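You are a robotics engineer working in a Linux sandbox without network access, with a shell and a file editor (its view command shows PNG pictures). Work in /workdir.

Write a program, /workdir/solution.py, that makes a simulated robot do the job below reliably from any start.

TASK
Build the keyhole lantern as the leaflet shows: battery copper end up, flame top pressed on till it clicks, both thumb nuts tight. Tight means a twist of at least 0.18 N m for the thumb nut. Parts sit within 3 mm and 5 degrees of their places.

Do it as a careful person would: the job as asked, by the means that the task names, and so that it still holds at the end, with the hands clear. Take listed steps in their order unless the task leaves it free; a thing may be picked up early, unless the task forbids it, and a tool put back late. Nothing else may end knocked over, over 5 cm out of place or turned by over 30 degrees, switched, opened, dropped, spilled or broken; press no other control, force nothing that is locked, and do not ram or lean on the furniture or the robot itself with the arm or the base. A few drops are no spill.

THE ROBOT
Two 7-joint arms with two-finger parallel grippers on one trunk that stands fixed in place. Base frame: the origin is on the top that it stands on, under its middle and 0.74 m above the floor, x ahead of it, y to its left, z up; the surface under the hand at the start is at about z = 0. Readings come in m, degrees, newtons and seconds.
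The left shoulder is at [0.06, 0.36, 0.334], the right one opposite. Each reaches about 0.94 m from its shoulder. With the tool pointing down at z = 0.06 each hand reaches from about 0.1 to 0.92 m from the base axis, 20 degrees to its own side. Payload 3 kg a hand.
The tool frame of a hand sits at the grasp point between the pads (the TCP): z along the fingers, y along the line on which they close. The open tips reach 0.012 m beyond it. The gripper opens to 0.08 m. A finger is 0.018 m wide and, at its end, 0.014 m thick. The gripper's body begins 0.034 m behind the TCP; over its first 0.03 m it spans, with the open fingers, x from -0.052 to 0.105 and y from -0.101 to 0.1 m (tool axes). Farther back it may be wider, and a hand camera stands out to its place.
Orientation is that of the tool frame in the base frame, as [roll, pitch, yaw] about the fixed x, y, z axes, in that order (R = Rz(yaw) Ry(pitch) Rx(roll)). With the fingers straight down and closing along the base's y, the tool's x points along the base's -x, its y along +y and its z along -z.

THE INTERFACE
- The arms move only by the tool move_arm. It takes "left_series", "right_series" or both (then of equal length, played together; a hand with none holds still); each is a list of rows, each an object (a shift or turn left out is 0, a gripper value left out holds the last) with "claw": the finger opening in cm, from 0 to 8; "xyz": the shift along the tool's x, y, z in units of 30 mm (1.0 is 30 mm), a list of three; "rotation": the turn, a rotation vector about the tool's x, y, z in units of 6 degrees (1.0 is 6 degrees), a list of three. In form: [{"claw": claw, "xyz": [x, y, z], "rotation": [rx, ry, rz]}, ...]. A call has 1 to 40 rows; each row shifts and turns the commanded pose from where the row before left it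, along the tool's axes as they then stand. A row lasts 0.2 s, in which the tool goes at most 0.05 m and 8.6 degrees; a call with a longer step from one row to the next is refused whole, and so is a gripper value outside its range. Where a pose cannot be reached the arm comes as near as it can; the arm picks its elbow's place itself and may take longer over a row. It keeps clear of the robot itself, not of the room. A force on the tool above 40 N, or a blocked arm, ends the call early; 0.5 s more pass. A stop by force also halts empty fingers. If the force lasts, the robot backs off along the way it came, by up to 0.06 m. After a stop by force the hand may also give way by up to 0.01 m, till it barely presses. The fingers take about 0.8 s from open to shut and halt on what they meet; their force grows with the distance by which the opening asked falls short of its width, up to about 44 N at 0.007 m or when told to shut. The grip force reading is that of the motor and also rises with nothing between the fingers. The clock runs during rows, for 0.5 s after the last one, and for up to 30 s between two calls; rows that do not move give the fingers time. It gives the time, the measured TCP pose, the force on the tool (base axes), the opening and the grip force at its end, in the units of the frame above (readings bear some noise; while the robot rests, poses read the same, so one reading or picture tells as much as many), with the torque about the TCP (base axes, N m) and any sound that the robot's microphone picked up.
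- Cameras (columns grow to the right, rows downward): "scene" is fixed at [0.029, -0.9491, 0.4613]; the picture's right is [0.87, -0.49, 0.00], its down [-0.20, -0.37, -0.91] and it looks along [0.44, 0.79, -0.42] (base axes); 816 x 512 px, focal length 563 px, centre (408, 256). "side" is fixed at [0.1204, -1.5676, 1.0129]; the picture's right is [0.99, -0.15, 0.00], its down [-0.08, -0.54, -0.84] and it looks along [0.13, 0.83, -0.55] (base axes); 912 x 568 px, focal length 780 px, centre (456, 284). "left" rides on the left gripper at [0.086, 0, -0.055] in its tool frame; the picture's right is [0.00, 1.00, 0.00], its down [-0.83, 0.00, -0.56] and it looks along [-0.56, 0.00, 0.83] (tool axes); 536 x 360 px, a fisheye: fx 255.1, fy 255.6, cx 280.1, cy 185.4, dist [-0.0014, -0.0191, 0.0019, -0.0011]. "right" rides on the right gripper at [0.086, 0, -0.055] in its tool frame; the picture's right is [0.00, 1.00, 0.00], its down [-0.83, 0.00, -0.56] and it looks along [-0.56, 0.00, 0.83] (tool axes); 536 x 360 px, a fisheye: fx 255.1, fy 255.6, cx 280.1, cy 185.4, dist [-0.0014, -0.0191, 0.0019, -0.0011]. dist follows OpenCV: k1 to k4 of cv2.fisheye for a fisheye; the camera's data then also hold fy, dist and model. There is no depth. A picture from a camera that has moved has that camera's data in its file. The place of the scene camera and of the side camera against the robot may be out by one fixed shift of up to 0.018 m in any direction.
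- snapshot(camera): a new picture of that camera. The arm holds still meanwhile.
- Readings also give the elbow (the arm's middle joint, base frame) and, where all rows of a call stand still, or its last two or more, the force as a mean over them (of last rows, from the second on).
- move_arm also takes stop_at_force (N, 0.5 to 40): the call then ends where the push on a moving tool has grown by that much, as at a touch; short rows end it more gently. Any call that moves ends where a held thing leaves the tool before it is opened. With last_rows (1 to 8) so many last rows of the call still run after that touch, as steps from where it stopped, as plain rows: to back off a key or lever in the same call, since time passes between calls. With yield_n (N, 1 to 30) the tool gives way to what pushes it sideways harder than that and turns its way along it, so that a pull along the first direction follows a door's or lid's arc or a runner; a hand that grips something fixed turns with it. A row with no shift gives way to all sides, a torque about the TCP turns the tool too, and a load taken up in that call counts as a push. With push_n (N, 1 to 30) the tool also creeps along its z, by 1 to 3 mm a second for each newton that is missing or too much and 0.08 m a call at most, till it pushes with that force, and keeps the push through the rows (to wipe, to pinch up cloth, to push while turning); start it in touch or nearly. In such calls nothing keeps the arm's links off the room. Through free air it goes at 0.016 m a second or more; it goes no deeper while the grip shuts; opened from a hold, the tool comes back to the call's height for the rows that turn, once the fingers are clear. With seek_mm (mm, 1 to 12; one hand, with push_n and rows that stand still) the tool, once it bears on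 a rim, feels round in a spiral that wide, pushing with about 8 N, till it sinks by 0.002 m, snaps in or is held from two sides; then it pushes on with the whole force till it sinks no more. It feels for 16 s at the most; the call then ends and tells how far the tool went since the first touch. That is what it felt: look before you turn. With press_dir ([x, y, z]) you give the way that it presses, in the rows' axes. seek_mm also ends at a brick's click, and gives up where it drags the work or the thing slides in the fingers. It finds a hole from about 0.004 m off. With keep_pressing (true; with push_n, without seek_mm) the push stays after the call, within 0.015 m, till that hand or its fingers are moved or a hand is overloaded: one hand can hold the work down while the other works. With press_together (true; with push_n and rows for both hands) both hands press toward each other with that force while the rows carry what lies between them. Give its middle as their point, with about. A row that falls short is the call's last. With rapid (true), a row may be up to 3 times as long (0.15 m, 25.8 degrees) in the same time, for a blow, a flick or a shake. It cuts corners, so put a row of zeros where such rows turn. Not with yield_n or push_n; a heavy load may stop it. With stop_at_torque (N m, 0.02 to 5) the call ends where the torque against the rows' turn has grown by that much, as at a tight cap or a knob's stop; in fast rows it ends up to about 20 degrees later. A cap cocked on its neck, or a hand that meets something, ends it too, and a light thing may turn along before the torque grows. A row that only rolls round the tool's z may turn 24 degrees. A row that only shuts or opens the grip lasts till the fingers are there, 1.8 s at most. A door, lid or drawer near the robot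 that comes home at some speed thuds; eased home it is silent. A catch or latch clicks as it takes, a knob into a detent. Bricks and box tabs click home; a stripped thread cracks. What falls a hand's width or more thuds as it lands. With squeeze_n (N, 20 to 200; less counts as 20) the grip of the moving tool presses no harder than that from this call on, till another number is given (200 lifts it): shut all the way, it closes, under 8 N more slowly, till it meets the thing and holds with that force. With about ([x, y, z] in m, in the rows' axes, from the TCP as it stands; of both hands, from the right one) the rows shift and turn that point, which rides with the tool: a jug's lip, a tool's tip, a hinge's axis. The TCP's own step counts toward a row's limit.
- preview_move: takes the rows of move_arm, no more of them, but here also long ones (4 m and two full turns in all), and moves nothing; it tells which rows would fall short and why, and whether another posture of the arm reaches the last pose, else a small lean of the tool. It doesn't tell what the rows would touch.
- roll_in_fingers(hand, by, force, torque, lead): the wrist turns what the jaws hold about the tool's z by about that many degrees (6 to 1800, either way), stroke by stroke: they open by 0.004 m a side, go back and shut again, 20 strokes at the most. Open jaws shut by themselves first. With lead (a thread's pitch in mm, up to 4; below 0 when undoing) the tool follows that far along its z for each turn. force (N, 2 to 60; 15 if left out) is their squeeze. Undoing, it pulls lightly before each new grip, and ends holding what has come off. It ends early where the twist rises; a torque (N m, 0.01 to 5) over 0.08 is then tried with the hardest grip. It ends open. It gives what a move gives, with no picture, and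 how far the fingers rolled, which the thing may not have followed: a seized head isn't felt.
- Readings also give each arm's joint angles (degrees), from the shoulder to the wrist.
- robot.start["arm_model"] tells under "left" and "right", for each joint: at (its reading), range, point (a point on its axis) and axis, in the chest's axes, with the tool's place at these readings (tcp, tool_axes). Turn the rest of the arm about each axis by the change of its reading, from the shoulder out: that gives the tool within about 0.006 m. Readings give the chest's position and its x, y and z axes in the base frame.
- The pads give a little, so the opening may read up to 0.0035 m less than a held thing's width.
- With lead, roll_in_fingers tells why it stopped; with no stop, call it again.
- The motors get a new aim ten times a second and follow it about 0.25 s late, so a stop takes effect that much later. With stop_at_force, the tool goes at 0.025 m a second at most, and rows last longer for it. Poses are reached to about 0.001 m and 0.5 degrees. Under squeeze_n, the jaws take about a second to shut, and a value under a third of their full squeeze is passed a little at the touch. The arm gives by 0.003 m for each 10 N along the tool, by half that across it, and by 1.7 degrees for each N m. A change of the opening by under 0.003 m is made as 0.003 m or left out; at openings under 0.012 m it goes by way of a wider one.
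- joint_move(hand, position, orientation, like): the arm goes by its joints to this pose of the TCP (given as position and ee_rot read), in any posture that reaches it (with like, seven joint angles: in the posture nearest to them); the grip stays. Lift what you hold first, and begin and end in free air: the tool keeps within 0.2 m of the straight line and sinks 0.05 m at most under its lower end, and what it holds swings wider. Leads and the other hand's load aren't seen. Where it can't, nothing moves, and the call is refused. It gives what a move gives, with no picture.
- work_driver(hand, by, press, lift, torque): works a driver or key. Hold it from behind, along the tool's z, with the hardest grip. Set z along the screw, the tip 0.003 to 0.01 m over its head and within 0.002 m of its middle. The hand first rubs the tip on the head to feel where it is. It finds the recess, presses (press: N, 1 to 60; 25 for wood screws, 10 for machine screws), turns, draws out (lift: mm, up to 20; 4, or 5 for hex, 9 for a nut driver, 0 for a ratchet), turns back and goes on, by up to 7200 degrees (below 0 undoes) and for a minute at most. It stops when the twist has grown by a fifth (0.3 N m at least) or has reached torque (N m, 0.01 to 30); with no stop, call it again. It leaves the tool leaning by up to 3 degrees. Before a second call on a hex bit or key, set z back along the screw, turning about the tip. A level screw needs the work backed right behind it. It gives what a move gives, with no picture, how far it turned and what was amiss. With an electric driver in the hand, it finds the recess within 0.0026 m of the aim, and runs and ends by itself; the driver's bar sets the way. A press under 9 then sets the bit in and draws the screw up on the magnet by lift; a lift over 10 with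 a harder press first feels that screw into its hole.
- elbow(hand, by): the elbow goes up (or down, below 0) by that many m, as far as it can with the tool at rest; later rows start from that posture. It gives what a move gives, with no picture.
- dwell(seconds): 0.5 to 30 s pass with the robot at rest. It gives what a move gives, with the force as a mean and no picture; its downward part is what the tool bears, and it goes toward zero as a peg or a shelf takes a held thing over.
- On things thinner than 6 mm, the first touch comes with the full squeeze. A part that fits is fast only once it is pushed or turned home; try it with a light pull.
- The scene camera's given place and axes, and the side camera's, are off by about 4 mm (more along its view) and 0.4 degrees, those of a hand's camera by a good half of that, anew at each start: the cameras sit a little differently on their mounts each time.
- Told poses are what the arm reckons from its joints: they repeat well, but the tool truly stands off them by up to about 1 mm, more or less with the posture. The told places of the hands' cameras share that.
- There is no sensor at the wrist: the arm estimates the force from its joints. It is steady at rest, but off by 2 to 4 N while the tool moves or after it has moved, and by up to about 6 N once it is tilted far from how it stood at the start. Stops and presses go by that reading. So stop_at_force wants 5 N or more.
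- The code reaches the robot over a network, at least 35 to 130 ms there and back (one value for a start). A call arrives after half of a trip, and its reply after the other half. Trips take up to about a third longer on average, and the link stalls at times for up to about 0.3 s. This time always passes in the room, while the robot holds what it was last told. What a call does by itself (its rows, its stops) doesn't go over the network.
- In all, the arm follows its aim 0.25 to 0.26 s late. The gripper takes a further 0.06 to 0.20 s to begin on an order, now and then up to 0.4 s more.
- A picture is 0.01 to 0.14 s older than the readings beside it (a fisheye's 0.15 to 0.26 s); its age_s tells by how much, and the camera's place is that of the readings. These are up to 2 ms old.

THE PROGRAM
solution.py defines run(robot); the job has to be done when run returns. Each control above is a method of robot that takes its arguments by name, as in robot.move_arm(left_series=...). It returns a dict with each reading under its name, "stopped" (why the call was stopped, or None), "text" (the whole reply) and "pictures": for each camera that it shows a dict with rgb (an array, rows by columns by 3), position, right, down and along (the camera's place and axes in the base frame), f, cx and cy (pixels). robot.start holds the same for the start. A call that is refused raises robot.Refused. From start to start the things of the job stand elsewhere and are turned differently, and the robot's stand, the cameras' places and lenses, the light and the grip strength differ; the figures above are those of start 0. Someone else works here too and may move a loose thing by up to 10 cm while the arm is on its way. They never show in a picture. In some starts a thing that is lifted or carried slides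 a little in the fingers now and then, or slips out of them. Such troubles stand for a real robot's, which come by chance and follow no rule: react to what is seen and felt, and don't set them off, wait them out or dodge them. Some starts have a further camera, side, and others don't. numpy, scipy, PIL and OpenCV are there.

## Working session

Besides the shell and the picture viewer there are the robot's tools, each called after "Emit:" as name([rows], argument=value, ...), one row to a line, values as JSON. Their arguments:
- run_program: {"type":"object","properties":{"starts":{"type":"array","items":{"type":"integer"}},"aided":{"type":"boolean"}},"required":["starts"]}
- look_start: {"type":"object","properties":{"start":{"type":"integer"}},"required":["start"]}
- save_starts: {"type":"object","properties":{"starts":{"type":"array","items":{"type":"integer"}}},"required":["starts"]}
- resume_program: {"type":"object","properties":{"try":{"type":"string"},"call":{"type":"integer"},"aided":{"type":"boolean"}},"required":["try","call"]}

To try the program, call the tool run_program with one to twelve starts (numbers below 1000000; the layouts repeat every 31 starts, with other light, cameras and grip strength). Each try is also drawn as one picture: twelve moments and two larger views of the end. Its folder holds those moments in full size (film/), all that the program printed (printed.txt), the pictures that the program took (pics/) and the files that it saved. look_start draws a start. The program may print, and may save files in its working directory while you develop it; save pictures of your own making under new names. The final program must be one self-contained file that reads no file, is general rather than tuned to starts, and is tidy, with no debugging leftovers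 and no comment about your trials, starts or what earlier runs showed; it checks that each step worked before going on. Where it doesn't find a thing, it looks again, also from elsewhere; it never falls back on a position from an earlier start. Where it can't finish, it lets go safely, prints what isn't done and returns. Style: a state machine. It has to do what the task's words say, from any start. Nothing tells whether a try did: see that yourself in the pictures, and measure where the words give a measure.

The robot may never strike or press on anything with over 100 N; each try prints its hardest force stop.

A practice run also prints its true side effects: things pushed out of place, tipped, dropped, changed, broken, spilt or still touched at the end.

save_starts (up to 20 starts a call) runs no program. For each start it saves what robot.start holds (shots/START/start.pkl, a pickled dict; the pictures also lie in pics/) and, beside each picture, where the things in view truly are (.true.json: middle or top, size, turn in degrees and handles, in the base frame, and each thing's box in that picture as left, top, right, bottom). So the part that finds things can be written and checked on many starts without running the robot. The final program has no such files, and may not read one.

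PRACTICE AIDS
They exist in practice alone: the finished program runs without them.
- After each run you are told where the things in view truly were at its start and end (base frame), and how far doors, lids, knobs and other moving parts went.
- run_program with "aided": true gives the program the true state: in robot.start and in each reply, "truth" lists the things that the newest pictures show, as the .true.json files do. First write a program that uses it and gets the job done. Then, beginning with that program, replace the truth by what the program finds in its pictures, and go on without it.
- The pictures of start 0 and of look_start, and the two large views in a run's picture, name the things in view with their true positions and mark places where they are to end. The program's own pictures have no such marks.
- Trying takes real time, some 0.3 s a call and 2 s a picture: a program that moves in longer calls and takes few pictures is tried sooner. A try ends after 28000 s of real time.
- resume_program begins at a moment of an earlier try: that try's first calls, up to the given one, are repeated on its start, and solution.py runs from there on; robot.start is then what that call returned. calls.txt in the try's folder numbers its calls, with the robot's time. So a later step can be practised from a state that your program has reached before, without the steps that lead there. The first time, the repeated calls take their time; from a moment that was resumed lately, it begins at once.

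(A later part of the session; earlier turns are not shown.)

```bash
cd /workdir && cat src/25_kit.py src/38_world.py
```

```text
@dataclass(frozen=True, eq=False)
class Kind:
    """A sort of thing, with the ways to hold it and the ways in which it may lie (millimetres)."""
    name: str
    shape: Shape
    symmetry: int = 1                   # like looks in one turn about its upright; 0 if round
    count: int = 1
    width: float = 0.0                  # between the pads
    holds: tuple = ()                   # grasp points, as (x, z)
    facings: tuple = (0,)               # headings of the hand on it, apart from its symmetry
    rolls: tuple = (0,)                 # sideways leans of the hand, which the part follows as the fingers close
    fallen: tuple = ()                  # turns that lay it down
    sway: float = 0.0                   # how far off a stance it may be let go, and yet settle in it
    stands: bool = True                 # whether it can be stood on the bench
    top: float = 0.0                    # the height of its flat top, where a fallen part may come to lie

    @staticmethod
    def hold(x, z, facing=0, pitch=0):
        """The tool's pose at a grasp point, in the thing's frame."""
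        return shift(x * MM, 0, z * MM) @ hand_down(facing, pitch)

    @property
    def plain_grip(self):
        return inverse(self.hold(*self.holds[0]))

    def twins(self, where):
        """The poses in which it looks and fits as in the given one."""
        return [where @ turn('z', yaw) for yaw in np.arange(0, 360, 360 / (self.symmetry or 48))]

    @property
    def stances(self):
        return [np.eye(4)] * self.stands + list(self.fallen)

    @property
    def tumbles(self):
        return self.stands and bool(self.fallen)

    def middle(self, where):
        return transform(where, UP * self.shape.bounds.centre[2])

    def lying(self, stance):
        """The pose in which it touches the bench in that stance, with its middle over the origin."""
        return shift(*-self.middle(stance)[:2], -transform(stance, self.shape.skin)[:, 2].min()) @ stance

    def yaws(self, stance, step):
        """The headings at which it looks different in that stance."""
        return np.arange(0, 360 if 1 < lean(stance) < 179 else 360 / self.symmetry if self.symmetry else 1, step)


ON_SIDE, ON_HEAD = turn('y', 90), turn('x', 180)
BENCH = Kind('bench', bench_shape())
BASE = Kind('base', base_shape(), symmetry=2, top=DECK)
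RACK = Kind('rack', rack_shape(), symmetry=2, top=25.6)
TRAY = Kind('tray', tray_shape(), symmetry=2, top=3)
BLOCK = Kind('block', block_shape(), symmetry=4)
DISH = Kind('dish', dish_shape(), symmetry=0, width=59, holds=((0, 17.5),), fallen=(ON_SIDE, ON_HEAD), sway=15)
BODY = Kind('candle body', body_shape(), symmetry=0, width=36, holds=((0, 32), (0, 38), (0, 21)), fallen=(ON_SIDE, ON_HEAD), sway=15)
BATTERY = Kind('battery', battery_shape(), symmetry=0, width=14, holds=((0, 46), (0, 52), (0, 36)), fallen=(ON_SIDE,))
FLAME = Kind('flame top', flame_shape(), symmetry=0, width=36, holds=((0, 16),), fallen=(ON_SIDE, turn('y', 130)), sway=15)
TUBE = Kind('amber tube', tube_shape(), symmetry=0, width=51, holds=((0, 84), (0, 92)), fallen=(ON_SIDE,))
POST = Kind('post', post_shape(), count=4, width=24, holds=((0, 130), (0, 141)), facings=(0, 90, 180, 270), stands=False,
            fallen=tuple(ON_SIDE @ turn('z', yaw) for yaw in (0, 90, 180, 270)))
PANEL = Kind('panel', panel_shape(), symmetry=2, count=4, width=8, holds=((0, 116),), stands=False)
ROOF = Kind('roof', roof_shape(), symmetry=2, width=44, holds=((0, 26.5),), facings=(90,), top=12.4)
HANDLE = Kind('handle', handle_shape(), symmetry=2, width=22, holds=((0, 48), (0, 53)), rolls=(0, -7, 7, -14, 14))
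NUT = Kind('thumb nut', nut_shape(), symmetry=0, count=2, width=26, holds=((0, 15),),
           fallen=(ON_SIDE, ON_HEAD, turn('y', 54)), sway=15)

LOOSE_KINDS = (ROOF, TRAY, HANDLE, TUBE, POST, PANEL, DISH, BLOCK, BODY, FLAME, NUT, BATTERY)
RACK_SLOTS = ([(POST, shift(x * MM, y * MM, 12 * MM)) for x in (-24, -84) for y in (-40, 40)]
              + [(PANEL, shift(55 * MM, y * MM, 8 * MM)) for y in (-63, -21, 21, 63)])


@dataclass(frozen=True, eq=False)
class Step:
    """One line of the leaflet: a part and its seat on the base (millimetres)."""
    name: str
    kind: Kind
    place: tuple
    depth: float                # how far it slides, from where it has to fit down to its seat
    yaw: float = 0.0
    guides: tuple = ()          # the steps whose parts take it
    hover: float = 22.0         # the height over that fit from which it is lined up
    aside: float = 0.0          # how far back it is held for a look at the seat that it would hide
    floor: float = 0.0          # how low the fingertips may go; the part slides the rest of the way
    slack: float = 2.0          # how far above its seat it may stop and yet be in
    twist: float = 0.0          # how far the hand can turn to either side to screw it down
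    leans: tuple = (0,)         # the leans at which it may be let go
    bearings: tuple = ()        # where its top may point if it is left lying

    @property
    def seat(self):
        return shift(*np.multiply(self.place, MM)) @ turn('z', self.yaw)

    def poses(self, seat):
        """The poses in which its part may be let go at the seat."""
        stances = [self.kind.lying(turn('y', angle)) for angle in self.leans]
        poses = (np.array(self.kind.twins(seat))[:, None] @ stances).reshape(-1, 4, 4)
        strays = wrap(np.degrees(np.arctan2(poses[:, 1, 2:3], poses[:, 0, 2:3])) - self.bearings)
        return poses[(poses[:, 2, 2] > 0.9) | (np.abs(strays) < 12).any(axis=1)]

    def short(self, tool):
        """How far the hand has to stay above the pose that would seat the part."""
        return max(self.floor * MM - tip_height(tool), 0.0)


def stopover(part, bearings=()):
    """A stop on the bench. A fallen part may be left there lying, to be turned on with the next grip."""
    kind = part.kind
    leans = [angle for angle in np.arange(-180, 180, 7.5)
             if any(abs(abs(angle) - lean(stance)) < kind.sway + 1 for stance in kind.stances)]
    return Step(kind.name, kind, None, 0, slack=15, leans=leans if lean(part.pose) > 20 else [0], bearings=bearings)


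def leaflet_steps():
    dish = Step('dish', DISH, (0, 0, 18), 4)
    body = Step('candle body', BODY, (0, 0, 22), 6, guides=(dish,))
    battery = Step('battery', BATTERY, (0, 0, 26), 38, guides=(body,), floor=66, slack=12)
    flame = Step('flame top', FLAME, (0, 0, 64), 13, guides=(body,), slack=6)
    tube = Step('amber tube', TUBE, (0, 0, 28), 5, guides=(dish,), hover=85)
    corners = [(-1, -1), (1, -1), (1, 1), (-1, 1)]
    posts = [Step(f'post {n + 1}', POST, (i * SOCKET, j * SOCKET, DECK - 14), 14, 90 * n, slack=6)
             for n, (i, j) in enumerate(corners)]
    panels = [Step(f'panel {n + 1}', PANEL, (*np.add(first.place, second.place)[:2] / 2, DECK), 130, 90 * n,
                   guides=(first, second), hover=18, floor=157 if n % 2 else 129, slack=15)
              for n, (first, second) in enumerate(zip(posts, posts[1:] + posts[:1]))]
    roof = Step('roof', ROOF, (0, 0, 152), ROD_TOP - 152, aside=75, slack=6)
    handle = Step('handle', HANDLE, (0, 0, 164), ROD_TOP - 164)
    nuts = [Step(f'thumb nut {n + 1}', NUT, (side * ROD_X, 0, 172), ROD_TOP - 172, 90 - 90 * side, floor=178, slack=1.3, twist=50)
            for n, side in enumerate(SIDES)]
    return [dish, body, battery, flame, tube, *posts, *panels, roof, handle, *nuts]


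# ---------------------------------------------------------------- what stands where

RESTING = spread((5, 5, 0.3), (0.05, 0.05, 3))
LEANING = spread((2, 2, 1), (1.5, 1.5, 2))
SNUG = 2.5 * MM     # how near its seat a part has to be seen
LEAFLET = Shape(box((-2, 60), 425, (0, 306)))


def resting(thing, freedom=RESTING):
    """The thing's pose as an unknown that is free along the bench's axes, however the thing lies."""
    return Unknown(thing, 'pose', freedom, pose(rotation=thing.pose[:3, :3].T))


def leanings(where):
    return [where @ turn(axis, angle) for axis in 'xy' for angle in (-6, -4, -2, 2, 4, 6)]


def shiftings(where):
    return [shift(x * MM, y * MM) @ where for x, y in itertools.product((-3, 0, 3), repeat=2)]


def merit(thing, views, scene):
    """How well the views bear the thing out: from about 0.4 up it is there, under 0.3 it is not."""
    return edge_support(thing, views, scene) * np.clip(colour_support(thing, views, scene) / 0.65, 0.5, 1.0)


def evidence(thing, views, scene):
    """How many more of the thing's edge points the views bear out than chance would."""
    return sum(len(Trace(thing, view, scene, 2)) for view in views) * max(edge_support(thing, views, scene) - 0.3, 0)


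class World:
    """What the robot believes to stand on the bench."""

    SURE, PLAIN, CERTAIN = 0.4, 0.55, 0.68

    def __init__(self):
        self.stand = Thing(stand_shape(), np.eye(4))
        self.bench = self.base = None
        self.loose = []
        self.built = {}
        self.tried = set()      # the steps whose parts have been brought to their seats
        self.hunches = {}       # for each kind, the finds that need a closer look

    @property
    def lantern(self):
        return [self.base, *self.built.values()] if self.base else []

    @property
    def things(self):
        return [self.stand, *self.lantern, *self.loose]

    @property
    def walls(self):
        """The wall and the leaflet; until they are seen, the nearest that they could be."""
        poses = [self.bench.pose] if self.bench else [turn('z', yaw) @ shift(0.48) for yaw in (-16, 16)]
        return [Thing(shape, where @ tilt) for where in poses
                for shape, tilt in ((BENCH.shape, np.eye(4)), (LEAFLET, turn('y', 29)))]

    def missing(self, kind):
        return kind.count - sum(thing.kind is kind for thing in self.things)

    def on_bench(self, where, margin=0.0):
        x, y, _ = transform(inverse(self.bench.pose), where[:3, 3])
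        return -0.62 + margin < x < 0.19 - margin and abs(y) < 0.64 - margin

    def is_free(self, thing):
        """Whether it takes up no room that is known to be taken."""
        cores = transform(thing.pose, thing.shape.core)
        return all(np.mean(other.gap(cores) < (-4 * MM if other is self.base else 0)) < 0.25 for other in self.things[1:])

    @property
    def tops(self):
        """The things with flat tops, each with the height of its top."""
        return {thing: thing.pose[2, 3] + thing.kind.top * MM for thing in self.things[1:] if thing.kind.top}

    def ground(self, place):
        """The height of what lies under the place: the bench, or a flat thing on it."""
        return max((top for thing, top in self.tops.items() if thing.gap([*place[:2], top - MM]) < 0), default=0.0)

    def candidates(self, kind, stances, overhead, heights=(0.0,)):
        """The likeliest poses for a thing of the kind, in any of the stances and on ground of any of the heights."""
        def allowed(where):
            borne = abs(self.ground(kind.middle(where)) - height) < MM
            return borne and self.on_bench(where) and self.is_free(replace(model, pose=where))

        for height, stance in itertools.product(heights, stances):
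            model = Thing(kind.shape, raised(kind.lying(stance), height))
            yaws = kind.yaws(stance, min(12.0, 0.5 / np.ptp(model.points()[:, :2], axis=0).max()))
            yield from overhead.places(model, yaws, 2 if height else 4, allowed)

    def best_of(self, kind, poses, views, freedom=RESTING):
        """The thing that the views bear out best, fitted from each of the poses, and its merit."""
        found = []
        for where in poses:
            thing = Thing(kind.shape, where, kind)
            fit([thing], views, self.things, [resting(thing, freedom)], (4, 3, 2))
            if self.is_free(thing):
                found.append((thing, merit(thing, views, self.things)))
        return max(found, key=lambda pair: pair[1], default=(None, 0.0))

    def refit(self, thing, views):
        """Fits a loose thing where it was seen before, or else leaning or shifted a little, and gives its merit."""
        self.loose = [other for other in self.loose if other is not thing]
        before = thing.pose
        fit([thing], views, self.things, [resting(thing, spread((3, 3, 0.7), (0.05, 0.05, 2)))], (8, 4, 2))
        score = merit(thing, views, self.things)
        for poses, freedom in ((shiftings(before), RESTING), (leanings(before), LEANING)):
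            if score < self.PLAIN:
                other, better = self.best_of(thing.kind, poses, views, freedom)
                dbg('   leaning', round(score, 2), round(better, 2), other and show(other.pose))
                if better > max(score + 0.15, self.SURE):
                    thing.pose, score = other.pose, better
        self.loose.append(thing)
        return score

    def examine(self, thing, views):
        """Like refit, for close views, which may also show that the thing lies in another stance."""
        score = self.refit(thing, views)
        kind, place = thing.kind, thing.kind.middle(thing.pose)
        scene = [other for other in self.things if other is not thing]
        bar = 1.15 * evidence(thing, views, scene)
        for stance in kind.stances if kind.tumbles else []:
            for yaw in kind.yaws(stance, 20):
                other = replace(thing, pose=shift(*place[:2], self.ground(place)) @ turn('z', yaw) @ kind.lying(stance))
                fit([other], views, scene, [resting(other, spread((5, 5, 0.3), (0.05, 0.05, 10)))], (8, 4, 2))
                if evidence(other, views, scene) > bar and merit(other, views, scene) > self.SURE:
                    dbg('   stance', round(bar), round(evidence(other, views, scene)), show(other.pose))
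                    thing.pose, bar, score = other.pose, evidence(other, views, scene), merit(other, views, scene)
        return score

    def search(self, kind, overhead, step):
        """Looks for one more thing of the kind: in the rack, at the step's seat, standing, fallen, or on another thing."""
        slots = [rack.pose @ slot for rack in self.loose if rack.kind is RACK for owner, slot in RACK_SLOTS if owner is kind]
        slots = [where for slot in slots if self.is_free(Thing(kind.shape, slot)) for where in (slot, *leanings(slot))]
        if step in self.tried and step.kind is kind:
            slots += [raised(self.seat(step), up * MM) for up in np.arange(0, step.depth + 4, 3)]
        stages = ((slots, self.CERTAIN), (self.candidates(kind, [np.eye(4)] * kind.stands, overhead), self.CERTAIN),
                  (self.candidates(kind, kind.fallen, overhead), self.PLAIN),
                  (self.candidates(kind, kind.stances, overhead, self.tops.values() if kind.holds else ()), 0))
        found = [(None, self.SURE)]
        for poses, enough in stages:
            found = sorted(found + [self.best_of(kind, [where], overhead.views) for where in poses], key=lambda pair: -pair[1])
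            best, score = found[0]
            dbg('search', kind.name, round(score, 2), best and show(best.pose))
            if score > enough:
                break
        if kind.tumbles and (score < self.PLAIN or lean(best.pose) > 10):
            hunches = []
            for thing, score in found:
                if thing and score > 0.2 and all(distance(thing.pose, other.pose) > 0.03 for other in hunches):
                    hunches.append(thing)
            self.hunches.setdefault(kind, []).extend(hunches[:4])
        return best

    def find_fixtures(self, overhead):
        """Finds the bench by its leaflet, and the base on it; they also show how the cameras are mounted."""
        views = overhead.views
        poses = overhead.places(Thing(BENCH.shape, np.eye(4)), np.arange(-30, 30, 0.75), 3, lambda where: where[0, 3] > 0.3)
        benches = [Thing(BENCH.shape, where, BENCH) for where in poses]
        for bench in benches:
            fit([bench], views, [], [resting(bench)], (8, 4, 2))
        self.bench = max(benches, key=lambda bench: edge_support(bench, views, []), default=None)
        if self.bench:
            self.base, _ = self.best_of(BASE, self.candidates(BASE, [np.eye(4)], overhead), views)
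        if self.base:
            self.adjust(views)
            dbg('fixtures', show(self.bench.pose), edge_support(self.bench, views, []), show(self.base.pose), merit(self.base, views, []))
        if not self.base or min(edge_support(self.bench, views, []), merit(self.base, views, [])) < 0.3:
            self.bench = self.base = None

    def find_rack(self, overhead):
        """Finds the rack along with the posts and panels in it, which hide much of it."""
        def stocked(where):
            rack = Thing(RACK.shape, where, RACK)
            parts = [Thing(kind.shape, where @ slot, kind) for kind, slot in RACK_SLOTS if self.missing(kind)]
            fit([rack], views, self.things + parts, [resting(rack)], (4, 3, 2))
            for part in parts:
                part.pose = rack.pose @ inverse(where) @ part.pose
            scores = [merit(thing, views, self.things + [rack, *parts]) for thing in (rack, *parts)]
            dbg('rack', show(rack.pose), np.round(scores, 2))
            return sorted(zip(scores, (rack, *parts)), key=lambda pair: -pair[0])

        views = overhead.views
        poses = [twin for where in itertools.islice(self.candidates(RACK, [np.eye(4)], overhead), 2) for twin in RACK.twins(where)]
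        for score, thing in max(map(stocked, poses), key=lambda pairs: sum(score for score, _ in pairs), default=[]):
            if score > 0.25 and self.missing(thing.kind):
                self.loose.append(thing)

    def adjust(self, views):
        """Fits the things and the cameras' mounts to all the views at once."""
        things = [self.bench, *self.things[1:]]
        free = [self.bench, *self.loose] if self.built else things
        unknowns = [Unknown(camera, 'mount', MOUNTING) for camera in {view.camera for view in views}]
        unknowns += [resting(thing, spread((3, 3, 0.1), (0.03, 0.03, 2))) for thing in free]
        fit(things, views, self.things, unknowns, (3, 2, 2), fingers=True)

    def take_stock(self, views, step):
        """Keeps the things that the views bear out, and looks for the others."""
        overhead, self.hunches = Overhead(views), {}
        if not self.base:
            self.find_fixtures(overhead)
        if not self.base:
            return
        merits = {thing: self.refit(thing, views) for thing in list(self.loose)}
        dbg('merits', [(thing.kind.name, round(score, 2)) for thing, score in merits.items()])
        self.loose = [thing for thing in self.loose if merits[thing] > self.PLAIN]
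        if self.missing(RACK):
            self.find_rack(overhead)
        for kind in LOOSE_KINDS:
            while self.missing(kind) and (thing := self.search(kind, overhead, step)):
                self.loose.append(thing)
        for thing, score in merits.items():
            if score > 0.25 and self.missing(thing.kind) and self.is_free(thing):
                self.loose.append(thing)
        self.adjust(views)

    def sits(self, part, step):
        """Whether the part is where the step wants it."""
        seats = step.kind.twins(self.seat(step))
        return part.kind is step.kind and distance(part.pose, seats[0]) < SNUG and any(
            lean(part.pose) < 3 and angle_between(part.pose, seat) < 8 for seat in seats)

    def seat(self, step):
        """Where the step's part belongs, following the parts that take it as they truly stand."""
        seat = self.base.pose @ step.seat
        if not step.guides:
            return seat
        points = np.array([[transform(where, [0, 0, (step.place[2] + step.depth - guide.place[2]) * MM])
                            for where in (self.base.pose @ guide.seat, self.built[guide].pose)] for guide in step.guides])
        meant, found = points[:, 0], points[:, 1]
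        skew = wrap(heading(found[-1] - found[0]) - heading(meant[-1] - meant[0]))
        return shift(*(found - meant).mean(axis=0)[:2]) @ seat @ turn('z', skew)
```

```bash
cd /workdir && for s in 2 14 25; do echo == $s; grep -E "plan |TROUBLE|stance|inspected" runs/039_start$s/log.txt | cut -c1-200 | head -30; done
```

```text
== 2
[42 54s] plan thumb nut 1 right (206.8,-36.3,14.7) yaw -37.5 lean 180.0 0.7
[122 216s] plan thumb nut left (275.4,-293.2,16.8) yaw 75.0 lean 165.0 10.4
[157 277s] plan thumb nut left (540.6,579.5,15.1) yaw 172.5 lean 180.0 9.4
[186 318s] plan thumb nut left (540.0,579.8,15.0) yaw 172.5 lean 180.0 9.4
[215 359s] plan thumb nut left (540.0,580.3,15.0) yaw 165.0 lean 180.0 9.4
[244 401s] plan thumb nut left (539.5,580.1,15.0) yaw 172.5 lean 180.0 9.3
[273 444s] plan thumb nut left (539.7,580.0,15.0) yaw 172.5 lean 179.9 9.3
[302 488s] plan thumb nut left (539.4,580.3,15.1) yaw 172.5 lean 179.7 9.4
[331 531s] plan thumb nut left (539.9,580.2,15.0) yaw 172.5 lean 178.8 9.6
[360 575s] plan thumb nut left (540.2,580.1,15.1) yaw 165.0 lean 175.9 10.2
[366 590s]    stance 19 26 (540.2,579.9,0.0) yaw 0.0 lean 0.0
[388 617s]    stance 18 24 (539.8,579.8,0.0) yaw 0.0 lean 0.0
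[389 620s] plan thumb nut left (539.8,579.8,15.0) yaw 172.5 lean 180.0 9.4
[418 663s] plan thumb nut left (540.2,580.0,15.1) yaw 172.5 lean 180.0 9.3
[447 706s] plan thumb nut left (540.4,579.4,15.0) yaw 172.5 lean 180.0 9.5
[476 748s] plan thumb nut left (539.6,580.1,15.0) yaw 172.5 lean 180.0 9.4
[505 791s] plan thumb nut left (540.3,579.8,15.1) yaw 172.5 lean 180.0 9.4
[534 833s] plan thumb nut left (539.8,579.8,15.2) yaw 172.5 lean 180.0 9.4
[563 876s] plan thumb nut left (540.2,580.1,15.0) yaw 172.5 lean 179.9 9.4
[592 919s] plan thumb nut left (540.1,579.8,15.1) yaw 172.5 lean 179.7 9.4
[621 961s] plan thumb nut left (539.8,579.8,15.0) yaw 172.5 lean 178.8 9.6
[650 1002s] plan thumb nut left (539.5,579.4,15.0) yaw 172.5 lean 175.9 10.3
[656 1016s]    stance 20 25 (539.5,579.5,-0.0) yaw 0.0 lean 0.0
[678 1041s]    stance 19 25 (539.4,579.9,0.0) yaw 0.0 lean 0.0
[679 1045s] plan thumb nut left (539.4,579.9,15.0) yaw 172.5 lean 180.0 9.3
[708 1087s] plan thumb nut left (539.4,580.0,15.0) yaw 165.0 lean 180.0 9.3
[737 1129s] plan thumb nut left (540.2,580.0,15.0) yaw 172.5 lean 180.0 9.3
[766 1171s] plan thumb nut left (539.4,579.8,15.0) yaw 172.5 lean 180.0 9.3
[795 1213s] plan thumb nut left (539.4,580.3,15.1) yaw 172.5 lean 180.0 9.4
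[824 1255s] plan thumb nut left (539.7,579.7,15.0) yaw 172.5 lean 180.0 9.4
== 14
[42 58s] plan thumb nut 1 right (369.7,-361.2,16.0) yaw 165.0 lean 172.5 1.0
[59 108s] TROUBLE DROPPED ON PURPOSE
[107 205s]    inspected 0.79 (315.1,-331.0,17.0) yaw -0.0 lean 180.0 TRUE-est [0.9 1.  0.1] yaw -46.0 tilt 180 z [0.0, 0.017]
[108 208s] plan thumb nut 1 right (275.9,-158.1,15.7) yaw -120.0 lean 172.5 1.2
[129 245s] TROUBLE DROPPED ON PURPOSE
[173 333s]    inspected 0.78 (266.2,-207.8,16.8) yaw -0.0 lean 180.0 TRUE-est [  49.8 -122.2    0.3] yaw -46.0 tilt 180 z [0.0, 0.017]
[174 336s] plan thumb nut right (266.2,-207.8,16.9) yaw -52.5 lean 135.0 35.2
[180 367s]    stance 23 23 (267.7,-208.4,0.0) yaw -0.0 lean 0.0
[181 370s] plan thumb nut 1 left (267.7,-208.4,15.0) yaw 7.5 lean 180.0 4.5
[191 401s]    stance 9 31 (267.4,-208.4,16.3) yaw -0.0 lean 180.0
[192 405s] plan thumb nut right (267.4,-208.4,16.4) yaw -52.5 lean 135.0 35.2
[225 477s]    stance 0 18 (541.4,-411.0,12.8) yaw -66.0 lean 90.0
[226 481s] plan thumb nut right (546.0,-425.3,16.4) yaw 107.8 lean 135.0 15.9
[254 537s] TROUBLE the thumb nut is not where it was
[297 625s]    inspected 0.67 (543.3,-420.0,16.3) yaw 0.0 lean 180.0 TRUE-est [-227.3   90.     0.8] yaw -46.0 tilt 180 z [0.0, 0.017]
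[298 628s] plan thumb nut right (543.3,-420.0,16.4) yaw 52.5 lean 135.0 34.7
[326 689s]    stance 0 22 (478.8,-512.6,12.7) yaw -99.0 lean 90.0
[327 693s] plan thumb nut right (480.8,-497.7,16.3) yaw -97.8 lean 135.0 16.9
[345 731s] TROUBLE stopped in row 7 (right hand): the held thing left the tool; the commanded pose is now the measured one
[389 819s]    inspected 0.6 (490.7,-600.2,16.2) yaw 0.0 lean 180.0 TRUE-est [-174.7  270.2    1. ] yaw -46.0 tilt 180 z [0.0, 0.017]
[390 822s] plan thumb nut right (490.7,-600.2,16.2) yaw 37.5 lean 135.0 34.7
[396 847s]    stance 20 23 (490.5,-599.4,0.0) yaw -0.0 lean 0.0
[397 852s] plan thumb nut 1 right (490.5,-599.4,15.0) yaw 157.5 lean 180.0 0.4
[403 869s]    stance 7 30 (490.8,-599.8,16.3) yaw -0.0 lean 180.0
[404 872s] plan thumb nut right (490.8,-599.8,16.4) yaw 37.5 lean 135.0 34.7
[410 896s]    stance 20 23 (490.6,-599.4,0.0) yaw -0.0 lean 0.0
[411 900s] plan thumb nut 1 right (490.6,-599.4,15.0) yaw 157.5 lean 180.0 0.4
[417 916s]    stance 6 29 (490.7,-599.9,16.3) yaw -0.0 lean 180.0
[418 920s] plan thumb nut right (490.7,-599.9,16.4) yaw 37.5 lean 135.0 34.7
[424 944s]    stance 22 22 (490.5,-599.4,-0.0) yaw -0.0 lean 0.0
== 25
[42 55s] plan thumb nut 1 right (494.0,-112.9,15.9) yaw 165.0 lean 172.5 1.6
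[59 104s] TROUBLE DROPPED ON PURPOSE
[105 192s]    stance 2 12 (548.4,-82.4,12.7) yaw -80.3 lean 90.0
[105 192s]    inspected 0.46 (548.4,-82.4,12.7) yaw -80.3 lean 90.0 TRUE-est [-1.1  0.3  0.3] yaw -90.7 tilt 90 z [-0.001, 0.027]
[106 196s] plan thumb nut right (284.0,-470.1,16.9) yaw 165.0 lean 157.5 10.0
[125 229s] TROUBLE DROPPED ON PURPOSE
[170 318s]    stance 1 16 (549.0,-82.8,12.7) yaw -79.6 lean 90.0
[170 318s]    inspected 0.5 (549.0,-82.8,12.7) yaw -79.6 lean 90.0 TRUE-est [-1.4  0.8  0.3] yaw -91.4 tilt 90 z [-0.001, 0.027]
[171 322s] plan thumb nut 1 right (395.5,-505.9,14.9) yaw -172.5 lean 180.0 0.5
[190 352s] TROUBLE DROPPED ON PURPOSE
[233 434s]    inspected 0.71 (427.9,-499.6,16.6) yaw 0.0 lean 180.0 TRUE-est [118.1 425.6   4.5] yaw -171.0 tilt 90 z [-0.001, 0.027]
[241 450s]    stance 1 22 (548.1,-82.9,12.7) yaw -81.3 lean 90.0
[241 450s]    inspected 0.58 (548.1,-82.9,12.7) yaw -81.3 lean 90.0 TRUE-est [-1.   0.8  0.3] yaw -89.7 tilt 90 z [-0.001, 0.027]
[242 454s] plan thumb nut right (427.9,-499.6,16.7) yaw 30.0 lean 135.0 37.6
[250 486s]    stance 18 22 (428.4,-500.1,-0.0) yaw -0.0 lean 0.0
[251 490s] plan thumb nut 1 right (428.4,-500.1,15.0) yaw -150.0 lean 180.0 0.8
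[257 504s]    stance 13 31 (429.3,-499.3,16.3) yaw -0.0 lean 180.0
[258 508s] plan thumb nut right (429.3,-499.3,16.5) yaw -150.0 lean 142.5 42.5
[286 559s]    stance 13 15 (321.0,-560.4,-0.0) yaw 0.0 lean 0.0
[286 559s]    stance 15 25 (320.8,-560.5,16.3) yaw -0.0 lean 180.0
[287 563s] plan thumb nut right (320.8,-560.5,16.4) yaw 67.5 lean 135.0 35.5
[293 589s]    stance 14 19 (320.3,-560.4,-0.0) yaw -0.0 lean 0.0
[294 593s] plan thumb nut 1 right (320.3,-560.4,16.0) yaw 142.5 lean 172.5 0.7
[300 605s]    stance 10 31 (321.5,-561.0,16.3) yaw 0.0 lean 180.0
[301 609s] plan thumb nut right (321.5,-561.0,16.3) yaw 67.5 lean 135.0 36.0
[307 634s]    stance 17 19 (320.6,-560.4,-0.0) yaw -0.0 lean 0.0
[308 638s] plan thumb nut 1 right (320.6,-560.4,16.0) yaw 142.5 lean 172.5 0.7
[314 650s]    stance 10 31 (321.5,-560.9,16.3) yaw 0.0 lean 180.0
[315 654s] plan thumb nut right (321.5,-560.9,16.3) yaw 67.5 lean 135.0 36.0
[321 678s]    stance 14 20 (320.2,-560.2,-0.0) yaw -0.0 lean 0.0
```

```bash
cd /workdir && cat dev/st.py && cat /tmp/a.py && cat dev/x_fall.py && grep -E "plan thumb" runs/037_start2/log.txt runs/038_start2/log.txt | cut -c1-200 | head
```

```text
"""Restores a Builder from a run's states.pkl, offline."""
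exec(open('/workdir/dev/looks.py').read())
_keep=dbg
exec(open('/workdir/dev/dbg.py').read())
dbg=_keep
class R: pass
def states(run):
    f=open(f'{run}/states.pkl','rb'); out=[]
    try:
        while True: out.append(pickle.load(f))
    except EOFError: return out
def restore(run,call=None,state='CHOOSE'):
    n,t,st,blob=next(s for s in states(run) if (call is None or s[0]>=call) and (state is None or s[2]==state))
    r=R(); r.start=pickle.load(open(f'/workdir/shots/{int(run.split("start")[-1])%31}/start.pkl','rb'))
    return _restore(r,n,blob)
def gap_parts(self,joints,tools,points):
    links, balls, radii = self.chain.ball_links, self.chain.balls(joints), self.chain.ball_radii
    moving, trunk = (links >= 3) & (links < 7), links <= 2
    centres = np.concatenate([balls[:, moving], points @ tools[:, :3, :3].transpose(0, 2, 1) + tools[:, None, :3, 3]], axis=1)
    sizes = np.concatenate([radii[moving], np.zeros(len(points))])
    outer = np.concatenate([links[moving] == 6, np.ones(len(points), bool)])
    g=[(f.gap(centres.reshape(-1,3)).reshape(len(tools),-1)-sizes).min(1) for f in self.fixtures[:3]]
    others, other_radii = self.other_balls
    g.append(((np.linalg.norm(centres[:, :, None] - others, axis=-1) - other_radii).min(axis=-1)-sizes).min(1))
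    own = np.linalg.norm(centres[:, outer, None] - balls[:, None, trunk], axis=-1) - radii[trunk]
    g.append((own.min(-1)-sizes[outer]).min(1))
    return np.array(g).T*1000
def explain(b,part):
  for room in b.planner.rooms(b.world):
    for g in [*grasps(part),*(pinches(part) if 20<lean(part.pose)<160 else ())]:
        options=g.options; tool,grip=options[0]; load_=transform(grip,part.kind.shape.hull); op=min(OPEN,(g.widths[1]+12)*MM)
        visits=[Visit.to(o,load_,max(0.06,tool[2,3]+0.03)) for o,_ in options]
        joints,reached=room.chain.postures(np.array([v.gate for v in visits])); G=[];S=[]
        for tools in np.array([v.stages for v in visits]).swapaxes(0,1):
            joints,there=room.chain.solve(tools,joints,rounds=7); reached&=there
            G.append(gap_parts(room,joints,tools,hand_shape(op).hull)); S.append(room.chain.slack(joints))
        A=np.array(G); G=np.min(G,0); S=np.min(S,0)
        H=np.array([room.hand_cost(v.tool,op) for v in visits])
        if (reached&(H<100)).any():
            i=np.argmax(np.where(reached&(H<100),np.minimum(G.min(1),2*S),-1e9)); print(room.arm.side,round(180-lean(tool)),G[i].round(),'stages',A[:,i].min(1).round(),'slack',S[i].round(),'hand',H[i].round(1),show(visits[i].tool))
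exec(open('/workdir/dev/st.py').read())
import time,cProfile,pstats,signal
pr=cProfile.Profile()
def stop(*a):
    pr.disable(); pstats.Stats(pr).sort_stats("cumtime").print_stats(0); raise SystemExit
signal.signal(signal.SIGALRM,stop); signal.alarm(400)
for run,call,kind in (('6',423,NUT),):
    b=restore('runs/038_start'+run,call); print('==',run,[(t.kind.name,show(t.pose)) for t in b.world.loose if t.kind is kind])
    step=next(s for s in b.steps if s.kind is kind and s not in b.world.built)
    for n in range(4):
        t=time.time(); p=b.planner.next_plan(step)
        if not p: print('none',round(time.time()-t)); break
        pl=placing(b.planner.rooms(b.world)[b.arms.index(p.arm)],p); new=pl.tool@p.grip
        print(round(time.time()-t),'s',p.goal.name,p.arm.side,show(p.pick.tool),p.widths,round(p.cost,1),'->',show(pl.tool),round(lean(new)))
        if p.goal is step: break
        k=p.part.kind; st=min(k.stances,key=lambda s:abs(lean(s)-lean(new))); p.part.pose=shift(*k.middle(new)[:2])@turn('z',heading(new[:3,2]))@k.lying(st)
def harness(robot, names, drops, seed=0, heights=(0.0, 0.1)):
    b = Builder(robot); b.steps[:] = [s for s in b.steps if s.kind.name in names]
    rng = np.random.default_rng(seed); left = Counter(drops); leave = Builder.leave
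    def dropping(self):
        p = self.plan
        if _LOG['state'] == 'GRASP' and p.origin is not None and lean(p.origin) < 10 and left[p.part.kind.name] > 0:
            left[p.part.kind.name] -= 1
            way = glide(self.visit.knee, self.visit.gate, 0.01); at = way[min(int(rng.uniform(*heights) / 0.01), len(way) - 1)]
            p.arm.move(self.visit.knee, at)
            p.arm.move(at @ turn('y', rng.uniform(-14, 14) * p.part.kind.stands))
            p.arm.grip(OPEN); raise Trouble('DROPPED ON PURPOSE')
        leave(self)
    Builder.leave = dropping
    b.run()

def tightness(robot):
    global NUT_SQUEEZE
    NUT_SQUEEZE = 20
    b = Builder(robot); b.steps[:] = [s for s in b.steps if s.kind is NUT]
    def nut(self):
        self.plan.arm.look(); T = _LOG['truth']; T = T['things'] if isinstance(T, dict) and 'things' in T else T
        return min((t for t in T if 'nut' in t['name']), key=lambda t: np.linalg.norm(np.array(t['centre']) - self.plan.arm.tool[:3, 3]), default=None)
    def testing(self):
        plan, arm = self.plan, self.plan.arm
        dbg('   TEST', nut(self))
        for squeeze in (20, 20, 24, 24, 28, 28, 34, 34, 200, 200):
            self.surround(-25); arm.roll(50, 0, squeeze_n=squeeze); f = arm.reading('finger_force')
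            arm.roll(-50, plan.opening(2.5), squeeze_n=200); t = nut(self)
            dbg('   TEST squeeze', squeeze, f, t and (t['yaw'], t['foot_top_z']))
        for torque in (0.14, 0.18, 0.22, 0.26, 0.3, 0.36):
            self.surround(-25); ok = arm.wrench(50, 32, torque, PITCH); t = nut(self)
            dbg('   TEST wrench', torque, ok, t and (t['yaw'], t['foot_top_z']))
        self.fastened.add(plan.goal); return State.RELEASE
    Builder.tighten = testing
    b.run()
runs/037_start2/log.txt:[572 822s] plan thumb nut 1 right (206.9,-36.3,14.2) yaw -157.5 lean 180.0 0.8
runs/037_start2/log.txt:[653 955s] plan thumb nut left (275.6,-293.2,16.5) yaw 82.5 lean 165.0 1.8
runs/037_start2/log.txt:[686 1004s] plan thumb nut 2 right (378.8,-301.0,16.1) yaw 0.0 lean 172.5 5.5
runs/037_start2/log.txt:[782 1181s] plan thumb nut 1 right (310.0,67.5,190.0) yaw -81.4 lean 180.0 0.8
runs/038_start2/log.txt:[42 54s] plan thumb nut 1 right (207.0,-36.5,14.6) yaw -37.5 lean 180.0 0.7
runs/038_start2/log.txt:[95 149s] plan thumb nut 1 left (275.5,-293.3,15.4) yaw 75.0 lean 172.5 7.7
runs/038_start2/log.txt:[151 236s] plan thumb nut right (259.7,-409.4,16.5) yaw 172.5 lean 135.0 26.8
runs/038_start2/log.txt:[214 378s] plan thumb nut right (439.5,-377.3,16.2) yaw -83.1 lean 135.0 7.8
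runs/038_start2/log.txt:[245 432s] plan thumb nut 1 right (400.2,-381.5,14.9) yaw -157.5 lean 180.0 0.5
runs/038_start2/log.txt:[297 499s] plan thumb nut right (267.8,-380.1,16.5) yaw 172.5 lean 135.0 26.8
```

```bash
cd /workdir && cat src/20_shapes.py | sed -n 60,164p; cat dev/looks.py; cat dev/dbg.py
```

```text
    cleats = [box((i * 62, i * 108), (j * 38, j * 83), (0, 10)) for i in SIDES for j in SIDES]
    shape = Shape(box(190, 140, (0, DECK), 'red wood'), *rods, *cleats).rectangle(190, 140, DECK).circle(60.5, DECK)
    for side in SIDES:
        shape.barrel(5.5, (DECK, 150), x=side * ROD_X).barrel(6, (162, ROD_TOP), x=side * ROD_X)
        shape.circle(6, ROD_TOP - 0.5, x=side * ROD_X)
        for end in SIDES:
            shape.rectangle(18.6, 18.6, DECK, side * SOCKET, end * SOCKET)
    return shape


def dish_shape():
    shape = Shape(drum(59, (0, 4), 'steel'), drum(59, (4, 9.9), 'steel', bore=37), drum(59, (9.9, 15), bore=53))
    for diameter, z in ((59, 0.5), (59, 15), (55, 15), (52.8, 9.9), (38.6, 9.9), (36.6, 4)):
        shape.circle(diameter, z)
    return shape.barrel(59, (0, 15))


def body_shape():
    shape = Shape(drum(36, (0, 4), 'wax'), drum(36, (4, 41.6), 'wax', bore=15))
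    return shape.circle(36.2, 0.5).circle(36.3, 41.6).circle(16.8, 41.6).barrel(36.2, (0, 42))


def battery_shape():
    shape = Shape(drum(14, (0, 33.5), 'black'), drum(14, (33.5, 48.6), 'copper'), drum(5, (48.6, 50.4)))
    return shape.circle(14, 0.3).circle(14, 33.6).circle(14, 48.6).circle(5.1, 50.4).barrel(14, (0, 49))


def flame_shape():
    shape = Shape(drum(36, (0, 14), 'wax', bore=15), drum(36, (14, 20), 'wax'), drum(5, (20, 34), 'amber'), drum(2, (34, 40)))
    shape.circle(36.2, 0.3).circle(15, 0).circle(36.3, 19.8).barrel(36.2, (0, 19))
    return shape.barrel((6.7, 10.8), (21.5, 25.6)).barrel((10.8, 8.5), (25.6, 32)).barrel((8.5, 2.7), (32, 39.5))


def tube_shape():
    shape = Shape(drum(51.2, (0, 97.7), 'amber', bore=45)).barrel(51.3, (0, 98))
    return shape.circle(51.3, 0.3).circle(45, 0).circle(51.3, 97.7).circle(45, 97.7)


def post_shape():
    """Its grooves face +x and +y, and a tenon takes up its lowest 14 mm."""
    face, wall, bottom, length = 11.8, 4.3, 6.9, (14, 144.2)
    section = [(-face, -face), (face, -face), (face, -wall), (bottom, -wall), (bottom, wall), (face, wall),
               (face, face), (wall, face), (wall, bottom), (-wall, bottom), (-wall, face), (-face, face)]
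    blocks = (((-face, bottom),) * 2, ((0, face), (-face, -wall)), ((-face, -wall), (0, face)), ((wall, face),) * 2)
    shape = Shape(*(box(x, y, length, 'dark wood') for x, y in blocks), box(18, 18, (0, 14)))
    for z in length:
        shape.path([(x, y, z) for x, y in section], closed=True)
    for x, y in section:
        if max(abs(x), abs(y)) == face:
            shape.path([(x, y, z) for z in length])
    return shape


def panel_shape():
    half = [(39.2, 2), (39.2, 128.1), (32.1, 128.1), (21.1, 118.1)]
    profile = half + [(-x, z) for x, z in reversed(half)]
    shape = Shape(box(78.4, 7.4, (0, 36), 'pale wood'), box(78.4, 7.4, (90, 118), 'pale wood'), box(78.4, 7.4, (36, 90)),
                  *(box((side * 32, side * 39.2), 7.4, (118, 128)) for side in SIDES))
    for side in SIDES:
        shape.path([(x, side * 3.7, z) for x, z in profile], closed=True)
    for x, z in profile:
        shape.path([(x, -3.7, z), (x, 0, z), (x, 3.7, z)])
    return shape


def roof_shape():
    shape = Shape(box(189.8, 139.2, (0, 12.4), 'red wood'), box(44, 44, (12, 26)), box(38, 38, (26, 29)))
    shape.rectangle(189.8, 139.2, 0).rectangle(189.8, 139.2, 12.4).rectangle(44, 44, 12.4).rectangle(44, 44, 26)
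    return shape.circle(7, 12.4, x=-ROD_X).circle(7, 12.4, x=ROD_X)


def handle_shape():
    foot, toe = 7.5, 91.4
    shape = Shape(box(80, 22, (42, 52.3), 'tan wood'), box(74, 16, (52, 54))).rectangle(80.4, 21.8, 52.3)
    for side in SIDES:
        shape.solids += [box((side * 30.3, side * toe), 22, (0, foot), 'tan wood'), box((side * 30.3, side * 40), 22, (foot, 42))]
        shape.circle(7.6, foot, x=side * 78.4).path([(-30, side * 11, 42), (30, side * 11, 42)])
        for z in (0, foot):
            shape.path([(side * 40, -11, z), (side * toe, -11, z), (side * toe, 11, z), (side * 40, 11, z)])
        for z in (foot, 41.7):
            shape.path([(side * 40, -11, z), (side * 40, 11, z)])
        for x, y in itertools.product((side * 30.3, side * 40), (-11, 11)):
            shape.path([(x, y, foot), (x, y, 42)])
    return shape


def nut_shape():
    shape = Shape(drum(15.3, (0, 7), bore=6), drum(25.5, (7, 16.3), 'brass', bore=6)).barrel(25.85, (7, 16)).barrel(15.5, (0, 7))
    return shape.circle(23.8, 17.1).circle(6.1, 17.1).circle(25.6, 7).circle(15.5, 0).circle(7, 0)


def rack_shape():
    return Shape(box(220, 160, (0, 25.6), 'grey wood')).rectangle(220, 160, 25.6).rectangle(220, 160, 0)


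def tray_shape():
    shape = Shape(box(160, 104, (0, 3), 'red'))
    for side in SIDES:
        shape.solids += [box(177, (side * 54, side * 60.5), (3, 30)), box((side * 82, side * 88.5), 121, (3, 30))]
        shape.path([(-70, side * 60.5, 30), (70, side * 60.5, 30)]).path([(side * 88.5, -45, 30), (side * 88.5, 45, 30)])
    return shape


def block_shape():
    return Shape(box(40, 40, (0, 20), 'grey wood')).rectangle(40, 40, 20).rectangle(40, 40, 0).circle(14.5, 20)
exec(open('/workdir/dev/lib.py').read())
import pickle
KIND={k.name:k for k in (BENCH,BASE,RACK,*LOOSE_KINDS)}
def load_looks(d,want=lambda r:True):
    recs=pickle.load(open(f'{d}/looks.pkl','rb'))
    fs=[f for f in sorted(glob.glob(f'{d}/pics/*t.png'),key=lambda f:int(f.split('/')[-1].split('_')[0]))]
    pos=np.array([json.load(open(f.replace('.png','.json')))['position'] for f in fs])
    cams={'left':Camera(),'right':Camera()}; k=-1
    for r in recs:
        k+=1+next(i for i in range(len(fs)-k-1) if np.abs(pos[k+1+i]-r['told'][:3,3]).max()<1e-6)
        if not want(r): continue
        c=cams[r['side']]; c.mount=r['mount']; c.bench_tint=r['tint']
        v=View(load_pic(fs[k]),c,r['tool'],r['opening']); v.name=fs[k]; v.drift=np.eye(4); r['view']=v
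        r['scene']={i:Thing(KIND[n].shape,T,KIND[n]) for i,n,T in r['things']}
        if 'part' in r:
            i,n,T=r['part']; r['held']=i not in r['scene']
            if r['held']: r['scene'][i]=Thing(KIND[n].shape,r['tool']@r['grip'],KIND[n])
            r['thing']=r['scene'][i]
    return [r for r in recs if 'view' in r],cams
def tiles(ims,cols,size):
    out=np.zeros((-(-len(ims)//cols)*size,cols*size,3),np.uint8)
    for i,im in enumerate(ims):
        im=im[:size,:size]; out[i//cols*size:i//cols*size+im.shape[0],i%cols*size:i%cols*size+im.shape[1]]=im
    cv2.imwrite('/tmp/o.png',out)
def crop(r,size=400,margin=15,things=None,dots=True,gain=1.0):
    v=r['view']; th=things or [r['thing']]
    keep=v.rgb; v.rgb=np.clip(keep*gain,0,255)
    if dots: im=overlay(v,th,list(r['scene'].values()),crop=margin,size=size)
    else: im=overlay(v,[Thing(Shape(*t.shape.solids),t.pose) for t in th],[],crop=margin,size=size)
    v.rgb=keep
    cv2.putText(im,f"{r['call']} {r['state']}",(4,14),0,0.5,(0,255,255)); return im
def refit(items,builder,dims,free,freedom=spread((1.5,1.5,0.6),(0.15,0.15,0.7)),rounds=(4,3,2,2,2),sigma=1.5):
    """items: (thing, view, scene); every item has a pose of its own."""
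    dims=dict(dims); d0=dict(dims)
    items=[(copy(t),v,[o for o in sc if o is not t]) for t,v,sc in items]
    us=[resting(t,freedom) for t,_,_ in items]
    for reach in rounds:
        for inner in range(2):
            sh=builder(**dims); alt=[builder(**{**dims,k:dims[k]+1e-4}) for k in free]
            S=np.eye(len(free))/sigma**2; b=-np.array([dims[k]-d0[k] for k in free])/sigma**2; parts=[]
            for (th,v,sc),u in zip(items,us):
                th.shape=sh; t=Trace(th,v,sc,reach)
                if not len(t): continue
                width=reach*0.5; m,tr=t.misses(width); w=tr/(1+(m/(0.6*width))**2)**2
                eye=transform(inverse(th.pose),v.pose[:3,3]); g=t.leverage(th.pose)[:,:3]; o=sh.outline(eye)
                B=np.array([(((a.outline(eye)-o)[t.shown,:3]*g).sum(1)/1e-4 if len(a.outline(eye))==len(o) else 0*g[:,0]) for a in alt]).T
                A=u.leverage(t); K=np.diag(u.spread**-2.)
                Haa=A.T@(A*w[:,None])+K; Hab=A.T@(B*w[:,None]); ba=A.T@(w*m)-K@u.twist
                S+=B.T@(B*w[:,None])-Hab.T@np.linalg.solve(Haa,Hab); b+=B.T@(w*m)-Hab.T@np.linalg.solve(Haa,ba); parts.append((u,Haa,Hab,ba))
            step=np.linalg.solve(S,b)
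            for u,Haa,Hab,ba in parts: u.move(np.linalg.solve(Haa,ba-Hab@step))
            for k,s in zip(free,step): dims[k]+=s
    sh=builder(**dims)
    for t,_,_ in items: t.shape=sh
    print(' '.join(f'{k}={dims[k]:.2f}({s:.2f})' for k,s in zip(free,np.sqrt(np.diag(np.linalg.inv(S))))),'| support',np.mean([edge_support(t,[v],sc) for t,v,sc in items]).round(2),'n',len(items),'dz',np.mean([u.twist[2]*1000 for u in us]).round(2))
    return dims,items
def items_of(recs,name,near=0.2,upright=True):
    out=[]
    for r in recs:
        for t in r['scene'].values():
            c=transform(t.pose,t.shape.bounds.centre)
            if t.kind.name==name and np.linalg.norm(c-r['view'].pose[:3,3])<near and r['view'].sees(t.points(),list(r['scene'].values()),own=t).mean()>0.15:
                t=r['scene'][next(k for k,o in r['scene'].items() if o is t)]
                if upright: t.pose=shift(*t.pose[:3,3])@turn('z',heading(t.pose[:3,0]))
                out.append((t,r['view'],list(r['scene'].values())))
    return out
def show_items(items,size=320,margin=8,gain=1.3):
    ims=[]
    for t,v,sc in items:
        keep=v.rgb; v.rgb=np.clip(keep*gain,0,255); ims.append(overlay(v,[t],sc,crop=margin,size=size)); v.rgb=keep
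    return ims
def each_look(d,want=lambda r:True):
    recs=pickle.load(open(f'{d}/looks.pkl','rb'))
    fs=[f for f in sorted(glob.glob(f'{d}/pics/*t.png'),key=lambda f:int(f.split('/')[-1].split('_')[0]))]
    pos=np.array([json.load(open(f.replace('.png','.json')))['position'] for f in fs]); k=-1
    for r in recs:
        k+=1+next(i for i in range(len(fs)-k-1) if np.abs(pos[k+1+i]-r['told'][:3,3]).max()<1e-6)
        if not want(r): continue
        r=dict(r); c=Camera(); c.mount=r['mount']; c.bench_tint=r['tint']
        v=View(load_pic(fs[k]),c,r['tool'],r['opening']); v.name=fs[k]; told=v.pose; v.drift=r['drift']; r['view']=v
        r['scene']={i:Thing(KIND[n].shape,T,KIND[n]) for i,n,T in r['things']}
        if 'part' in r:
            i,n,T=r['part']; r['held']=i not in r['scene'] and r['state']!='CHECK'
            if i not in r['scene']: r['scene'][i]=Thing(KIND[n].shape,v.pose@inverse(told)@r['tool']@r['grip'] if r['held'] else T,KIND[n])
            r['thing']=r['scene'][i]
        yield r


import time as _time
_LOG = {'file': None, 'link': None, 'calls': 0, 't0': _time.time()}
def show(T): return f"({T[0,3]*1000:.1f},{T[1,3]*1000:.1f},{T[2,3]*1000:.1f}) yaw {heading(T[:3,0]):.1f} lean {lean(T):.1f}"
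def tw(T): t = twist_between(np.eye(4), T); return np.round(np.r_[t[:3] * 1000, np.degrees(t[3:])], 2)
np.set_printoptions(suppress=True, linewidth=200)
def dbg(*a):
    if _LOG['file'] is None: _LOG['file'] = open('log.txt', 'w')
    print(f"[{_LOG['calls']} {_LOG['link'].readings['time_s'] if _LOG['link'] else 0:.0f}s]", *a, file=_LOG['file'], flush=True)
_call = Link.call
def _counted(self, control, **kw):
    _LOG['link'] = self
    reply = _call(self, control, **kw); _LOG['calls'] += 1
    if control == 'preview_move' and 'fall short' in reply['text']: dbg('   preview:', reply['text'][:250])
    if reply.get('stopped'): dbg('   stopped:', reply['stopped'][:110])
    extra = [l for l in reply['text'].split('\n') if control != 'snapshot' and not l.startswith(('time_s', 'left_', 'right_', 'chest', 'stop', 'left joints', 'right joints', 'every row'))]
    if extra and control != 'preview_move': dbg('   said:', control, ' | '.join(extra)[:400])
    if reply.get('truth'): _LOG['truth'] = reply['truth']
    return reply
Link.call = _counted

def truth_of(part):
    T = _LOG.get('truth')
    if not T: return ''
    T = T['things'] if isinstance(T, dict) and 'things' in T else T
    try:
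        c = transform(part.pose, part.shape.bounds.centre)
        ts = [t for t in T if part.kind.name.split()[-1] in t['name']]
        t = min(ts, key=lambda t: np.linalg.norm(np.array(t['centre']) - c))
        return f"TRUE-est {np.round((np.array(t['centre']) - c) * 1000, 1)} yaw {t['yaw'] - heading(part.pose[:3, 0]):.1f} tilt {t['tilt']} z {t['foot_top_z']}"
    except Exception as e:
        return f'(no truth {type(e).__name__})'
def probe(b):
    if not _LOG.get('truth'): return ''
    view = b.plan.arm.look()
    return truth_of(Thing(b.plan.part.shape, view.tool @ b.plan.grip, b.plan.part.kind))

import pickle as _pickle
_DUMP = {'records': [], 'pending': None, 'builder': None}
_init = Builder.__init__
def _remember(self, robot):
    _init(self, robot); _DUMP['builder'] = self
Builder.__init__ = _remember
_look = Arm.look
def _looked(self):
    _flush()
    view = _look(self)
    _DUMP['pending'] = dict(call=_LOG['calls'], side=self.side, tool=view.tool, opening=self.opening, told=view.told, joints=self.joints, truth=_LOG.get('truth'), state=_LOG.get('state'), view=view)
    return view
Arm.look = _looked
def _flush():
    rec, b = _DUMP['pending'], _DUMP['builder']
    if rec is None: return
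    _DUMP['pending'] = None
    view = rec.pop('view')
    rec.update(mount=view.camera.mount, drift=view.drift, tint=view.camera.bench_tint, things=[(id(t), t.kind.name, t.pose.copy()) for t in [b.world.bench, *b.world.things[1:]] if t])
    if b.plan: rec.update(part=(id(b.plan.part), b.plan.part.kind.name, b.plan.part.pose.copy()), grip=b.plan.grip, goal=b.plan.goal.name)
    _DUMP['records'].append(rec)
    _pickle.dump(_DUMP['records'], open('looks.pkl', 'wb'))
_call2 = Link.call
def _flushed(self, control, **kw):
    _flush()
    return _call2(self, control, **kw)
Link.call = _flushed
_dbg = dbg
def dbg(*a):
    if a and isinstance(a[0], str) and a[0] in State.__members__: _LOG['state'] = a[0]
    _dbg(*a)
    if a and isinstance(a[0], str) and a[0] in State.__members__: _checkpoint(a[0])

import io as _io, zlib as _zlib
def _named(b):
    names = {('class', k): v for k, v in globals().items() if isinstance(v, type) and k in 'Thing Camera Chain Arm World Planner Plan Visit Step Shape Solid Link'.split()}
    for kind in (BENCH, BASE, RACK, *LOOSE_KINDS): names['kind', kind.name] = kind; names['shape', kind.name] = kind.shape
    for step in b.steps: names['step', step.name] = step
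    names['link',] = b.link; names['stand',] = b.world.stand; names['steps',] = b.steps
    for arm in b.arms: names['chain', arm.side] = arm.chain
    return names
def _checkpoint(state):
    b = _DUMP['builder']; ids = {id(v): k for k, v in _named(b).items()}
    class P(_pickle.Pickler):
        def persistent_id(self, o): return ('none',) if isinstance(o, View) else ('class', o.__name__) if isinstance(o, type) and o is globals().get(o.__name__) and o.__module__ == Thing.__module__ else ids.get(id(o))
    f = _io.BytesIO(); P(f).dump(b.__dict__)
    with open('states.pkl', 'ab') as out: _pickle.dump((_LOG['calls'], b.link.readings['time_s'], state, _zlib.compress(f.getvalue())), out)
def _restore(robot, calls, blob):
    b = Builder(robot); names = _named(b)
    class U(_pickle.Unpickler):
        def persistent_load(self, k): return globals()[k[1]] if k[0] == 'class' else names.get(k)
    fresh = dict(b.__dict__)
    b.__dict__.update(U(_io.BytesIO(_zlib.decompress(blob))).load())
    for old, new in zip([*fresh['arms'], fresh['world'], fresh['planner']], [*b.arms, b.world, b.planner]): new.__dict__ = {**old.__dict__, **new.__dict__}
    b.views = []; _LOG['calls'] = calls; _LOG['link'] = b.link
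    return b
```

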